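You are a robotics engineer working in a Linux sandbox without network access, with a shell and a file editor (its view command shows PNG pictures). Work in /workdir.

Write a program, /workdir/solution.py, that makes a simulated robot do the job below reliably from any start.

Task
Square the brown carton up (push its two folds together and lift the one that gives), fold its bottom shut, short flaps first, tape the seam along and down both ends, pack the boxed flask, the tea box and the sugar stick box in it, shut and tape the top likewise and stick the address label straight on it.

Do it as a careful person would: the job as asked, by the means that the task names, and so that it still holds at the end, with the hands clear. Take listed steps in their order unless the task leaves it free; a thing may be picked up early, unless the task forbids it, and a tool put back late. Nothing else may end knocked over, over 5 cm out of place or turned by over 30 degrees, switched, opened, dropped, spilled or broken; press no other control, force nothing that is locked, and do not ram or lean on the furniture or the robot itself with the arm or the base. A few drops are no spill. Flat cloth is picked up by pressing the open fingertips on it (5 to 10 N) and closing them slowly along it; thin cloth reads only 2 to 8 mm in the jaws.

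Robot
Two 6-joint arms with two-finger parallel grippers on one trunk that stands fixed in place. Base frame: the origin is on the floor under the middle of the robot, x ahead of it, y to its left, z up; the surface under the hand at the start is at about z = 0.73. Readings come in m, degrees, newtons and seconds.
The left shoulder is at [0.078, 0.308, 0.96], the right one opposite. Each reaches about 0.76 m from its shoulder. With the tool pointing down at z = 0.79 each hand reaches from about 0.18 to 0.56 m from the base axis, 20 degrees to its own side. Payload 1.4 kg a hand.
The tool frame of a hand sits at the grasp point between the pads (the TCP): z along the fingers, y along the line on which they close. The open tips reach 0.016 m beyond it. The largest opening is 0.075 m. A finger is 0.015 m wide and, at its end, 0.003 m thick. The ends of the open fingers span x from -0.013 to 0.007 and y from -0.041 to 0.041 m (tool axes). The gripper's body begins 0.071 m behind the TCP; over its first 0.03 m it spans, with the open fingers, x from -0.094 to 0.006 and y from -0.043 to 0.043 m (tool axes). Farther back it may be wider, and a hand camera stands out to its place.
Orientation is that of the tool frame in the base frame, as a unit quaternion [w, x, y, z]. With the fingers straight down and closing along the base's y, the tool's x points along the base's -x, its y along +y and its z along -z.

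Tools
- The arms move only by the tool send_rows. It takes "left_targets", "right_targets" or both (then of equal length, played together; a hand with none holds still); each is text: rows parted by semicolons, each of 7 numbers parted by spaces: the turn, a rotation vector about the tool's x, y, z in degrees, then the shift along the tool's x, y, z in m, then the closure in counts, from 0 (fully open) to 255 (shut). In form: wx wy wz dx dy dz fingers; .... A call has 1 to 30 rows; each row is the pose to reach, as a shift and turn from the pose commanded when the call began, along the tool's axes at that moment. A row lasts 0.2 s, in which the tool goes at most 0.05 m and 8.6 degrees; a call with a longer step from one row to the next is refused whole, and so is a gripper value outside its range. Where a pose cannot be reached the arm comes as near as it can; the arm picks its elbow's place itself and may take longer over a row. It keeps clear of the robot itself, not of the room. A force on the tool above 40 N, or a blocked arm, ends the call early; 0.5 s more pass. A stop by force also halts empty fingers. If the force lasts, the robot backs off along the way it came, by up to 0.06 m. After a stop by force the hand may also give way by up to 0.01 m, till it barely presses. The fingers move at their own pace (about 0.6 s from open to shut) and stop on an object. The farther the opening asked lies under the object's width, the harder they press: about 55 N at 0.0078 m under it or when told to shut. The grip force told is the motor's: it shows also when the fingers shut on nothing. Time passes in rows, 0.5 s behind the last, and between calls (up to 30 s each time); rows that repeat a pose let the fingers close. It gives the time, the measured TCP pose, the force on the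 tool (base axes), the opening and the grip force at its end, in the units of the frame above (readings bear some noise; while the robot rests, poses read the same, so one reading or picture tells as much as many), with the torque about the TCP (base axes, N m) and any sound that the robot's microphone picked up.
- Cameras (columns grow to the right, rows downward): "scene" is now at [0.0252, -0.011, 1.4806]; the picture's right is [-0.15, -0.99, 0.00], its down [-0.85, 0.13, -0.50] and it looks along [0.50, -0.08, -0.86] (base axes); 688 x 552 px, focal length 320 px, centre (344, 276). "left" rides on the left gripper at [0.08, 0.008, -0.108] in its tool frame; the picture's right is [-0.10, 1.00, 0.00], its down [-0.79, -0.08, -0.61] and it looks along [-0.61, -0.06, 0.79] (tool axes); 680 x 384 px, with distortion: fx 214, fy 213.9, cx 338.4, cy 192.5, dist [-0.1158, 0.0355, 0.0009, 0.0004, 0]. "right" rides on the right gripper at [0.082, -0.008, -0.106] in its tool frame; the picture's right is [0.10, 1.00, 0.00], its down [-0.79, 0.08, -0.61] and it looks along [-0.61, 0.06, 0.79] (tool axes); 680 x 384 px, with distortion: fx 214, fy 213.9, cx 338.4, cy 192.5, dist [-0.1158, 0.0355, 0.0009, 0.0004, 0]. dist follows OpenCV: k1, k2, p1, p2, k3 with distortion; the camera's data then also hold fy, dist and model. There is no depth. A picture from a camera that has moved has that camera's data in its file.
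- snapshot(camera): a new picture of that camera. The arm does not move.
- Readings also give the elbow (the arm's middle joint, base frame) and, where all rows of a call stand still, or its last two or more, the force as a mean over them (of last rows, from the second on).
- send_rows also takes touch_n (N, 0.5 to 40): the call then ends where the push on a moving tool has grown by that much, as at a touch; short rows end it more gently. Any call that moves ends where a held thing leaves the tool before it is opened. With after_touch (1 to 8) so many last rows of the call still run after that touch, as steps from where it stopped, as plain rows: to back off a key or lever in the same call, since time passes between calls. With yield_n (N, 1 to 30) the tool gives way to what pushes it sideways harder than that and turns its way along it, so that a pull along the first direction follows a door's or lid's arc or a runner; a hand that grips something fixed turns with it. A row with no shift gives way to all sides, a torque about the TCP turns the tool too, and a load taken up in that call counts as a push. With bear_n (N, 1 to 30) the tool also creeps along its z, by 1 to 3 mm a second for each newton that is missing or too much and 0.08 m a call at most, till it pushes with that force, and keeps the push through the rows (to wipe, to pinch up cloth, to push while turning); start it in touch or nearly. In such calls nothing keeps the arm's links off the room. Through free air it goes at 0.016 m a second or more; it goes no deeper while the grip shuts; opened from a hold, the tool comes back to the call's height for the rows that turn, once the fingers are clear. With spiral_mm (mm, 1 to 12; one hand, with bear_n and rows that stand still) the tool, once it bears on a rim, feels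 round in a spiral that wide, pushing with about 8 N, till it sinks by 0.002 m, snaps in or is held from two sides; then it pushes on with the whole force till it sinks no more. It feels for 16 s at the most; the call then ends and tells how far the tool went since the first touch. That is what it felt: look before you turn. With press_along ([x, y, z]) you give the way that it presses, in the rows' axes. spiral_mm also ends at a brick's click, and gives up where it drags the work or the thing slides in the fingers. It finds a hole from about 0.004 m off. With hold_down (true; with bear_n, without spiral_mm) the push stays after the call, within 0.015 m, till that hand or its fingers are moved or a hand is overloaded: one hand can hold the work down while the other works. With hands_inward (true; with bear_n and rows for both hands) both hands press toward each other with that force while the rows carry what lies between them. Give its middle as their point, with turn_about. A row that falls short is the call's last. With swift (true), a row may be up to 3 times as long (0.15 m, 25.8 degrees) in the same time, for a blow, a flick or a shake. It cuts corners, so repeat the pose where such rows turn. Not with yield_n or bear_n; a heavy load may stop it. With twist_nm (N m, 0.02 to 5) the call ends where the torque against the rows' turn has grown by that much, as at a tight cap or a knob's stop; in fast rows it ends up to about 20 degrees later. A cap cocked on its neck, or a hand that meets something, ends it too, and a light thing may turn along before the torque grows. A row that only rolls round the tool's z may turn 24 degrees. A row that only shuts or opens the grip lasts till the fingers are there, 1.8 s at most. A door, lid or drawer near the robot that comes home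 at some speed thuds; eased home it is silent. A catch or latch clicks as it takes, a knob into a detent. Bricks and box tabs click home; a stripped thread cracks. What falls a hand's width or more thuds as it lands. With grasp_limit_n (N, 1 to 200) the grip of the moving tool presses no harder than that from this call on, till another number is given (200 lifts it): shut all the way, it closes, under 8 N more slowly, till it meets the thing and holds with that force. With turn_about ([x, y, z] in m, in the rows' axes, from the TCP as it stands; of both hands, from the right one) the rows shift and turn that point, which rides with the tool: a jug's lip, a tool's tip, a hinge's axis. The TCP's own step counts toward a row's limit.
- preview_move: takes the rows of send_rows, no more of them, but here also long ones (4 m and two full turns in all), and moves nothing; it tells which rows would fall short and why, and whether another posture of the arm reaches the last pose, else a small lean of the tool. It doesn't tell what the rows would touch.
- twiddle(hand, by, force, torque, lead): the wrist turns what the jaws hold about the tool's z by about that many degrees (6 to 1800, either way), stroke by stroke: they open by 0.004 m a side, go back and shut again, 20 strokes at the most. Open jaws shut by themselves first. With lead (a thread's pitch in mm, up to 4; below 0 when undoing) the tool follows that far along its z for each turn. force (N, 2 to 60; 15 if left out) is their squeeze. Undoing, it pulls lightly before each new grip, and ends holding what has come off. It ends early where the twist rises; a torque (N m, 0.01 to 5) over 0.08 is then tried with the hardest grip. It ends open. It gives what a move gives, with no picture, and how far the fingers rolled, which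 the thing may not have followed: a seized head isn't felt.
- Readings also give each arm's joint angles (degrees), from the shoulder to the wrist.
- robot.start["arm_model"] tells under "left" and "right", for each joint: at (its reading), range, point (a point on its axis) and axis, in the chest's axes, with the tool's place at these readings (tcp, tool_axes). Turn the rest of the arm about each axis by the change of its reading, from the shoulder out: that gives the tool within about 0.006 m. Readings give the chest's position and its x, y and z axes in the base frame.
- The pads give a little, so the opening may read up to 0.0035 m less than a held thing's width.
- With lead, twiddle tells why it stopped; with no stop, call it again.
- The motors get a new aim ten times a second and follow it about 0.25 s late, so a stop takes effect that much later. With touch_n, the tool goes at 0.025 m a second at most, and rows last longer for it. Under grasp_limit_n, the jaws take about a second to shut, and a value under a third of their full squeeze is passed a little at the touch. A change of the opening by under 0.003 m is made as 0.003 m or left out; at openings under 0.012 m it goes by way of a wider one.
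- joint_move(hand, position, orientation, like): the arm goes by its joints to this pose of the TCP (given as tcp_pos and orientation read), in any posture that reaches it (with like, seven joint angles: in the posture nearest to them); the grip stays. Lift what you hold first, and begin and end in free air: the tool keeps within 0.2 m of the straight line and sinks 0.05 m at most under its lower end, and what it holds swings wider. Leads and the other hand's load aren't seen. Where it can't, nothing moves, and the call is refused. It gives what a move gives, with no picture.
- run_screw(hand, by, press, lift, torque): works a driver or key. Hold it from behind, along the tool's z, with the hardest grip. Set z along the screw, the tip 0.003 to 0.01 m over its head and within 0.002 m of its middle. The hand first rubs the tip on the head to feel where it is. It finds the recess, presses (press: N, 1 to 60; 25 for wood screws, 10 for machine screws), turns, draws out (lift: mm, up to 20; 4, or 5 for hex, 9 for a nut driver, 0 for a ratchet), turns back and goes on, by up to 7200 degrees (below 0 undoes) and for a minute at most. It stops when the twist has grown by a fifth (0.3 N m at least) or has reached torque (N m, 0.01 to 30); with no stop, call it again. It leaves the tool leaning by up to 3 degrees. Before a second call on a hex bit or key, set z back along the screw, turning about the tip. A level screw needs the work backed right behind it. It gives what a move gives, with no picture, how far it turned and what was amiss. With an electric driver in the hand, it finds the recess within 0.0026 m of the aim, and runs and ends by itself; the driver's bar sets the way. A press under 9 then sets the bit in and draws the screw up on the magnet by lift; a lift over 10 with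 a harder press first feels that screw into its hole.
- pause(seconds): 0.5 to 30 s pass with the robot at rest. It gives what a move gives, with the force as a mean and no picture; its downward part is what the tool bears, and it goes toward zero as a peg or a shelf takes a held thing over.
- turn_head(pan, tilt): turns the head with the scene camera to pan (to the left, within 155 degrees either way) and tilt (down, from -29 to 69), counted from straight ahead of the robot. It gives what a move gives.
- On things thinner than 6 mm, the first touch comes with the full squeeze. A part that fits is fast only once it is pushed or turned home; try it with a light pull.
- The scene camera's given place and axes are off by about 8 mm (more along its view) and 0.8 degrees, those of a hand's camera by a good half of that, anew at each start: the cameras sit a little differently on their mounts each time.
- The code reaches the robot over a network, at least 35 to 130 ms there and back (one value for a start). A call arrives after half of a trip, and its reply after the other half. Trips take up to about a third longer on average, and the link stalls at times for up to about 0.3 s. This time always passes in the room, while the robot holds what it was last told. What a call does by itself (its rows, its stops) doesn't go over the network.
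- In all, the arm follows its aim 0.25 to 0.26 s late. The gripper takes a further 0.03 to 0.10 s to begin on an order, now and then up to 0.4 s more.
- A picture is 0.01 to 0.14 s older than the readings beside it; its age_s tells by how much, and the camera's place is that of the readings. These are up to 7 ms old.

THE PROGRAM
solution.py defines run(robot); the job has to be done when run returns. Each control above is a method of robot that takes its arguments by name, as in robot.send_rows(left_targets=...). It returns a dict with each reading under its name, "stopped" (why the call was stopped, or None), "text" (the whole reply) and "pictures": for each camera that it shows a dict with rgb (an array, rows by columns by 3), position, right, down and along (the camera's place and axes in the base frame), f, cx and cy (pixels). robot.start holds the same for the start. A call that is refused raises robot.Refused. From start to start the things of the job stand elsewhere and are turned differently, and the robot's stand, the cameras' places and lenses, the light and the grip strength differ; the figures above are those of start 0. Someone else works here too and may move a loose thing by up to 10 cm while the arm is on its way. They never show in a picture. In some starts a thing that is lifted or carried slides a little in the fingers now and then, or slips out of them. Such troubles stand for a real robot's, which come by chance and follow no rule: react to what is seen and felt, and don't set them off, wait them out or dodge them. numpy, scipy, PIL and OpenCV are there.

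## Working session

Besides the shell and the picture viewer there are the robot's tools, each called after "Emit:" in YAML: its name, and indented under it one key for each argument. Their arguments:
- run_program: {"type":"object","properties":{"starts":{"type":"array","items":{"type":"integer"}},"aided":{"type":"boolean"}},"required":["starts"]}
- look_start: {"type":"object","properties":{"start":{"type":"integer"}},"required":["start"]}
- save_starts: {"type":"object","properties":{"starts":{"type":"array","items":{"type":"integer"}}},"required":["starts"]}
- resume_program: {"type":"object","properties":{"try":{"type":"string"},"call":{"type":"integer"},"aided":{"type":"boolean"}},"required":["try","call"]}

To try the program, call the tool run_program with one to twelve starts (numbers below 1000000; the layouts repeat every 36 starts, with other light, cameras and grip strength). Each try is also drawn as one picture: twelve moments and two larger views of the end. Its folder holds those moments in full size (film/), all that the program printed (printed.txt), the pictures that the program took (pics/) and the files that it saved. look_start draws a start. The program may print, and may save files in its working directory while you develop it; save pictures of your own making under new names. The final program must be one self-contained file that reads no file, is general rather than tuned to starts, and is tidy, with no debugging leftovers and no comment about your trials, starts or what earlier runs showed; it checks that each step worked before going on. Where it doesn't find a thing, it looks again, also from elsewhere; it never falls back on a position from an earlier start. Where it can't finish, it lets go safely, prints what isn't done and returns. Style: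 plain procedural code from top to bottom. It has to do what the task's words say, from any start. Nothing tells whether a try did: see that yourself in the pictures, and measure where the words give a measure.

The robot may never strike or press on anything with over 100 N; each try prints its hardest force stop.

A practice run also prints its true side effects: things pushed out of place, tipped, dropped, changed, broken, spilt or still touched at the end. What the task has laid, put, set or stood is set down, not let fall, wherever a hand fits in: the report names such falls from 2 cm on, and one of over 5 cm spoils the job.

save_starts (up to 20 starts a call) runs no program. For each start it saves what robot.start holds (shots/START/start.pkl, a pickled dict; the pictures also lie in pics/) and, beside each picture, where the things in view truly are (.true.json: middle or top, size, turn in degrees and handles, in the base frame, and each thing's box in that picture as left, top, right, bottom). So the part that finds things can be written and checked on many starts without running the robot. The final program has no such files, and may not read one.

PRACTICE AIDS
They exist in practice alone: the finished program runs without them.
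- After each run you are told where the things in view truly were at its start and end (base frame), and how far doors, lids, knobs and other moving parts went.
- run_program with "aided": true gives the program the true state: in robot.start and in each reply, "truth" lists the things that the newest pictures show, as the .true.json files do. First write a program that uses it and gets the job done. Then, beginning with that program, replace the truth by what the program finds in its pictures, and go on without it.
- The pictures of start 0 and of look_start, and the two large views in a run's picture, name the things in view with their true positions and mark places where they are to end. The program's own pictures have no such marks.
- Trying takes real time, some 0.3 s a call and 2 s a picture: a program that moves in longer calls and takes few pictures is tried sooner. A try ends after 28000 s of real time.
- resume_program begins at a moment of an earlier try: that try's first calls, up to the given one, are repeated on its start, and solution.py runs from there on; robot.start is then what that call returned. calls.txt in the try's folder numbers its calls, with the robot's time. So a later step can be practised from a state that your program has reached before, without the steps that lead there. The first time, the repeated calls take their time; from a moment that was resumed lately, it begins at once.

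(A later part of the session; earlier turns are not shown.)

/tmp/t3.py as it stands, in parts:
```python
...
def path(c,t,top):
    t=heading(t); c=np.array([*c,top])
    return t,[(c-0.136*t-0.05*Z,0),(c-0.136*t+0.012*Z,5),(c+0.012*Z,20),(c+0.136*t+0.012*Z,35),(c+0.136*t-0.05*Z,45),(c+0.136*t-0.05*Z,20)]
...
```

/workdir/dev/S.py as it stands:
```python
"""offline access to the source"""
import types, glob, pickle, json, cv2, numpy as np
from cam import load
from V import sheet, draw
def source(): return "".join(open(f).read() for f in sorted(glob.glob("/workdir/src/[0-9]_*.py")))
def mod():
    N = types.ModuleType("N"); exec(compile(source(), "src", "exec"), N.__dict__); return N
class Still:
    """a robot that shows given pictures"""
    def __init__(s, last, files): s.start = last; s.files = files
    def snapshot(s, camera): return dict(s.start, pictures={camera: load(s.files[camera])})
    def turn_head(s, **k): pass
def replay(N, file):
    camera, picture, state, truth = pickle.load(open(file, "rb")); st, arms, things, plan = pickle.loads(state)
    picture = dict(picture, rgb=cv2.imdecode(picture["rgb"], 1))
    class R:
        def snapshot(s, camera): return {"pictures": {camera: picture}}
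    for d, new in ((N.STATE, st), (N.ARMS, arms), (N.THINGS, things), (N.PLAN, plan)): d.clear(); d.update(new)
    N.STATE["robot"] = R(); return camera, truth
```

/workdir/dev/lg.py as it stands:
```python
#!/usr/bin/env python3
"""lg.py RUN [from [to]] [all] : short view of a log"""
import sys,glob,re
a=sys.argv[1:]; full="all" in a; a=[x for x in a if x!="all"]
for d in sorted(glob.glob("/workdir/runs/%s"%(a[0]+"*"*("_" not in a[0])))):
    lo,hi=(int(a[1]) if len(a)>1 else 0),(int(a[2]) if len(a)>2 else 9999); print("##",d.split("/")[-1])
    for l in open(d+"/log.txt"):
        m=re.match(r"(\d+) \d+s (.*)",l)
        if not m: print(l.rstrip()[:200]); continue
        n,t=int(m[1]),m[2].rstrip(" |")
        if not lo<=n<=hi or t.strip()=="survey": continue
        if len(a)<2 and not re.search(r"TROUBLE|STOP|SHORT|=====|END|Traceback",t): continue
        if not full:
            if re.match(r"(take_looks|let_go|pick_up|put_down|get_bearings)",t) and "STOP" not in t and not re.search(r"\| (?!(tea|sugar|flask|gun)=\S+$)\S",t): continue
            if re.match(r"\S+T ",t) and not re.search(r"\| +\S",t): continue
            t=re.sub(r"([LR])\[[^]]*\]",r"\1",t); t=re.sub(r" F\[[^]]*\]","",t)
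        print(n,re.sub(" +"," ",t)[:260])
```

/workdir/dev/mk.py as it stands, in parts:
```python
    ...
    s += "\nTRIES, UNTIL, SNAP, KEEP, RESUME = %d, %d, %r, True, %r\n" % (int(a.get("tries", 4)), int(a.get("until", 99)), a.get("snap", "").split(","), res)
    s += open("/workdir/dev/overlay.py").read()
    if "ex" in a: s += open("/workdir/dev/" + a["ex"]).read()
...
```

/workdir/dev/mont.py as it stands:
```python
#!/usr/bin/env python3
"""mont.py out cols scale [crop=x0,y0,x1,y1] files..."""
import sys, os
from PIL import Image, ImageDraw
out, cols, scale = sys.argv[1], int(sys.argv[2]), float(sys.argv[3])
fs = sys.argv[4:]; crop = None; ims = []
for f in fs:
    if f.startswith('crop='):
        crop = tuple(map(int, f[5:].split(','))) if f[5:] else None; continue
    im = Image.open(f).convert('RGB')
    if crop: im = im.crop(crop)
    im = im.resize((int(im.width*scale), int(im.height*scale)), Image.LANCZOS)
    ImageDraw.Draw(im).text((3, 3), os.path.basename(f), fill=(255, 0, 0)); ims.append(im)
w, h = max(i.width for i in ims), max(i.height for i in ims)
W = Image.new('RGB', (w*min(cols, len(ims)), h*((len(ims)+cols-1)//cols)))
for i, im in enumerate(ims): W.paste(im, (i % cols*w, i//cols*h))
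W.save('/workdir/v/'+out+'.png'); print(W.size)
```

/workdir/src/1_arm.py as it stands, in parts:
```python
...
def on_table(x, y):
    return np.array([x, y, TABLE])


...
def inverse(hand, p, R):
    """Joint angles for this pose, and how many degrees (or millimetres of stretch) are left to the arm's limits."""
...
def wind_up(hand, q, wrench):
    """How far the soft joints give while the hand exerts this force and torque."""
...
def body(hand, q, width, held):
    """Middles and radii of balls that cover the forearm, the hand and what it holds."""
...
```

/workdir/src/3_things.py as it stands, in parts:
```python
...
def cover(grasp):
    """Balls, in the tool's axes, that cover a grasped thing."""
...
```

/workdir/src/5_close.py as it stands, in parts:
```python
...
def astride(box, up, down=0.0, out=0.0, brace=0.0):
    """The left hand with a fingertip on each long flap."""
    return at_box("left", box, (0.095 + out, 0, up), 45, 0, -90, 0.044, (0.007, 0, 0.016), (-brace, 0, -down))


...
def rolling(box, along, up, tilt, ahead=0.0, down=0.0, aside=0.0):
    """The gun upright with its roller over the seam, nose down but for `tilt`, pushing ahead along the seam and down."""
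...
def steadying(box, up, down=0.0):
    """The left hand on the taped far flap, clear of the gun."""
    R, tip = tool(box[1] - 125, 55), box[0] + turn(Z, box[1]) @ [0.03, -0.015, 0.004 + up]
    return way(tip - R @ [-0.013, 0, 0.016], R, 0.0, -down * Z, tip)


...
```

```bash
cd /workdir && grep -n "SHORT" runs/097_start22/log.txt | cut -c1-200 | head -30; grep -E "^(35[89]|36[0-2]) " runs/097_start22/log.txt | cut -c1-220; sed -n '218,224p' runs/097_start22/calls.txt; ls runs/097_start22/dbg | tail -22 | head -12 | tr '\n' ' '
```

```text
232:359 752s SHORT run_tape:1348 left  row 10 (row 10: the arm would meet the other arm; short by 0.01 m and 0.0 degrees)
234:360 754s SHORT run_tape:1349 left  row 1 (row 1: the arm would meet the other arm; short by 0.016 m and 2.0 degrees)
236:361 755s SHORT run_tape:1352 right row 1 (row 1: the arm would meet the other arm; short by 0.009 m and 2.0 degrees)
238:362 756s SHORT run_tape:1352 right row 1 (row 1: the arm would meet the other arm; short by 0.009 m and 2.0 degrees)
240:363 757s SHORT run_tape:1352 right row 1 (row 1: the arm would meet the other arm; short by 0.009 m and 1.0 degrees)
242:364 758s SHORT run_tape:1352 right row 1 (row 1: the arm would meet the other arm; short by 0.009 m and 1.0 degrees)
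244:365 758s SHORT run_tape:1352 right row 1 (row 1: the arm would meet the other arm; short by 0.01 m and 1.0 degrees)
246:366 759s SHORT run_tape:1352 right row 1 (row 1: the arm would meet the other arm; short by 0.01 m and 1.0 degrees)
248:367 760s SHORT run_tape:1352 right row 1 (row 1: the arm would meet the other arm; short by 0.01 m and 1.0 degrees)
250:368 761s SHORT run_tape:1353 right row 3 (row 3: the arm would meet the other arm; short by 0.011 m and 3.0 degrees)
255:373 770s SHORT run_tape:1357 right row 10 (row 10: the arm would meet the other arm; short by 0.009 m and 1.0 degrees)
358 752s run_tape:1347 |R[341,101,1015] e[-4,0,-2] r2 F[0,-2,1] o21.8 | gun=[371,67,986,-43,91]  rip 
359 752s SHORT run_tape:1348 left  row 10 (row 10: the arm would meet the other arm; short by 0.01 m and 0.0 degrees)
359 754s run_tape:1348 |L[515,-19,880] e[2,1,25] r0 F[-4,2,0] o0.0 |R e[-4,0,-2] r2 F[0,-2,1] o21.8 |  
360 754s SHORT run_tape:1349 left  row 1 (row 1: the arm would meet the other arm; short by 0.016 m and 2.0 degrees)
360 755s run_tape:1349 |L[515,-19,880] e[2,1,36] r0 F[-1,1,0] o0.0 |R e[-4,0,-2] r2 F[0,-2,1] o21.8 |  
361 755s SHORT run_tape:1352 right row 1 (row 1: the arm would meet the other arm; short by 0.009 m and 2.0 degrees)
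361 756s run_tape:1352 |L e[2,1,36] r0 F[-2,2,0] o0.0 |R[341,101,1015] e[9,-13,6] r5 F[1,-1,1] o21.8 |  
362 756s SHORT run_tape:1352 right row 1 (row 1: the arm would meet the other arm; short by 0.009 m and 2.0 degrees)
362 757s run_tape:1352 |L e[2,1,36] r0 F[-2,0,0] o0.0 |R[341,101,1015] e[17,-19,6] r5 F[0,-2,2] o21.8 |  
218 461.4 s send_rows
219 463.1 s send_rows
220 467.6 s send_rows
221 469.2 s send_rows
222 471.2 s send_rows
223 475.9 s send_rows
224 479.1 s send_rows
look_257.pkl look_258.pkl look_260.pkl look_265.pkl look_266.pkl look_275.pkl look_276.pkl look_277.pkl look_279.pkl look_284.pkl look_285.pkl look_294.pkl 
```

```bash
cd /workdir/dev && sed -i 's/if re.match(r"\\S+T ",t)/if re.match(r"\\S+\\dT ",t)/' lg.py && cat > /tmp/a.py <<'EOF'
import sys; sys.path.insert(0,'/workdir/dev')
from S import *
N=mod(); replay(N,'/workdir/runs/097_start22/dbg/look_338.pkl')
def B(h,w,cmd,held=[]):
    q=N.inverse(h,*w[:2])[0]; q=q+cmd*N.wind_up(h,q,w[3]); return N.body(h,q,w[2],held)
def clr(l,r,cmd,held=[]):
    (a,ra),(b,rb)=B("left",l,cmd),B("right",r,cmd,held); d=np.linalg.norm(a[:,None]-b,axis=-1)-ra[:,None]-rb; i=np.unravel_index(d.argmin(),d.shape); return "%d%s"%(1000*d.min(),tuple(map(int,i)))
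for z,x,y,yaw in ((.187,.484,-.062,61),(.105,.484,-.05,44),(.105,.484,-.05,50),(.105,.484,-.05,55),(.105,.484,-.05,61),(.105,.46,-.13,55),(.105,.46,-.13,62),(.105,.42,-.17,62),(.105,.42,-.17,75)):
    box=(N.on_table(x,y)+z*N.Z,yaw); print(z,x,y,yaw,"|",clr(N.steadying(box,.035),N.rolling(box,.1,.012,42,1,6),1),"|",*[clr(N.steadying(box,0,15),N.rolling(box,*s),1) for s in ((.1,.012,42,1,6),(.14,.01,45,1,5),(N.WALL,-.06,45,-6),(N.WALL,-.06,25,-6),(.16,.04,15))],"| gun",clr(N.steadying(box,0,15),N.rolling(box,.1,.012,42,1,6),0,N.cover(N.FOR_TAPING)),"| astride",clr(N.astride(box,.004,15),N.rolling(box,-.02,.012,10,1,7),1))
EOF
python3 /tmp/a.py
```

```text
0.187 0.484 -0.062 61 | 55(2, 14) | 35(2, 8) 37(1, 8) 53(2, 8) 22(4, 8) 60(3, 8) | gun 13(6, 23) | astride 116(7, 15)
0.105 0.484 -0.05 44 | 8(1, 14) | -16(1, 14) -16(0, 14) 21(1, 18) -3(2, 14) 9(2, 8) | gun -26(1, 27) | astride 124(7, 15)
0.105 0.484 -0.05 50 | 35(1, 14) | 10(1, 14) 14(0, 14) 45(1, 18) 13(4, 8) 13(2, 8) | gun -4(1, 27) | astride 123(7, 15)
0.105 0.484 -0.05 55 | 54(2, 14) | 33(1, 14) 39(0, 14) 63(2, 14) 14(4, 8) 21(2, 8) | gun 13(6, 23) | astride 122(7, 15)
0.105 0.484 -0.05 61 | 75(2, 14) | 51(3, 8) 62(2, 8) 73(3, 8) 18(4, 8) 33(3, 8) | gun 13(6, 23) | astride 121(7, 15)
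0.105 0.46 -0.13 55 | 69(2, 14) | 42(3, 8) 48(2, 8) 71(3, 8) 20(4, 8) 49(3, 8) | gun 13(6, 23) | astride 125(7, 15)
0.105 0.46 -0.13 62 | 97(2, 14) | 63(3, 8) 74(2, 8) 80(3, 8) 28(4, 8) 58(3, 8) | gun 13(6, 23) | astride 124(7, 15)
0.105 0.42 -0.17 62 | 111(3, 14) | 74(3, 8) 89(2, 8) 99(4, 8) 39(4, 8) 69(3, 8) | gun 13(6, 23) | astride 126(7, 15)
0.105 0.42 -0.17 75 | 136(21, 8) | 105(4, 8) 127(3, 8) 111(4, 8) 61(5, 8) 89(4, 8) | gun 13(6, 23) | astride 128(7, 15)
```

```bash
cd /workdir && python3 dev/mont.py a 4 2.0 crop=220,130,470,400 runs/097_start22/dbg/{212,236,296,383}_*.jpg
```

```text
Traceback (most recent call last):
  File "/workdir/dev/mont.py", line 10, in <module>
    im = Image.open(f).convert('RGB')
         ~~~~~~~~~~^^^
FileNotFoundError: [Errno 2] No such file or directory: 'runs/097_start22/dbg/383_*.jpg'
```

View /workdir/v/a.png

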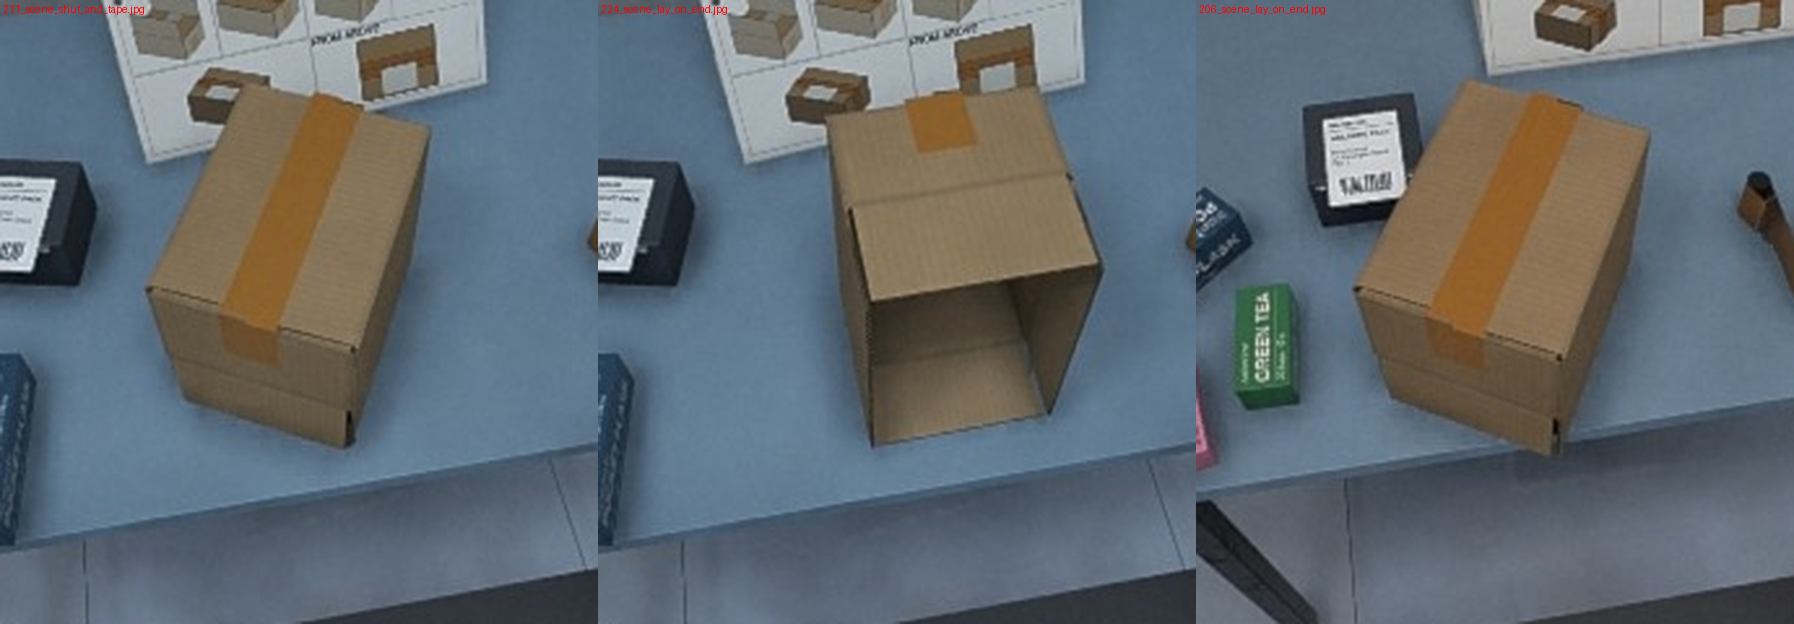

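```bash
cd /workdir && python3 dev/mont.py a 4 1.7 crop=200,130,470,400 runs/097_start22/dbg/{212,236,296,384}_*.jpg
```

```text
(1836, 459)
```

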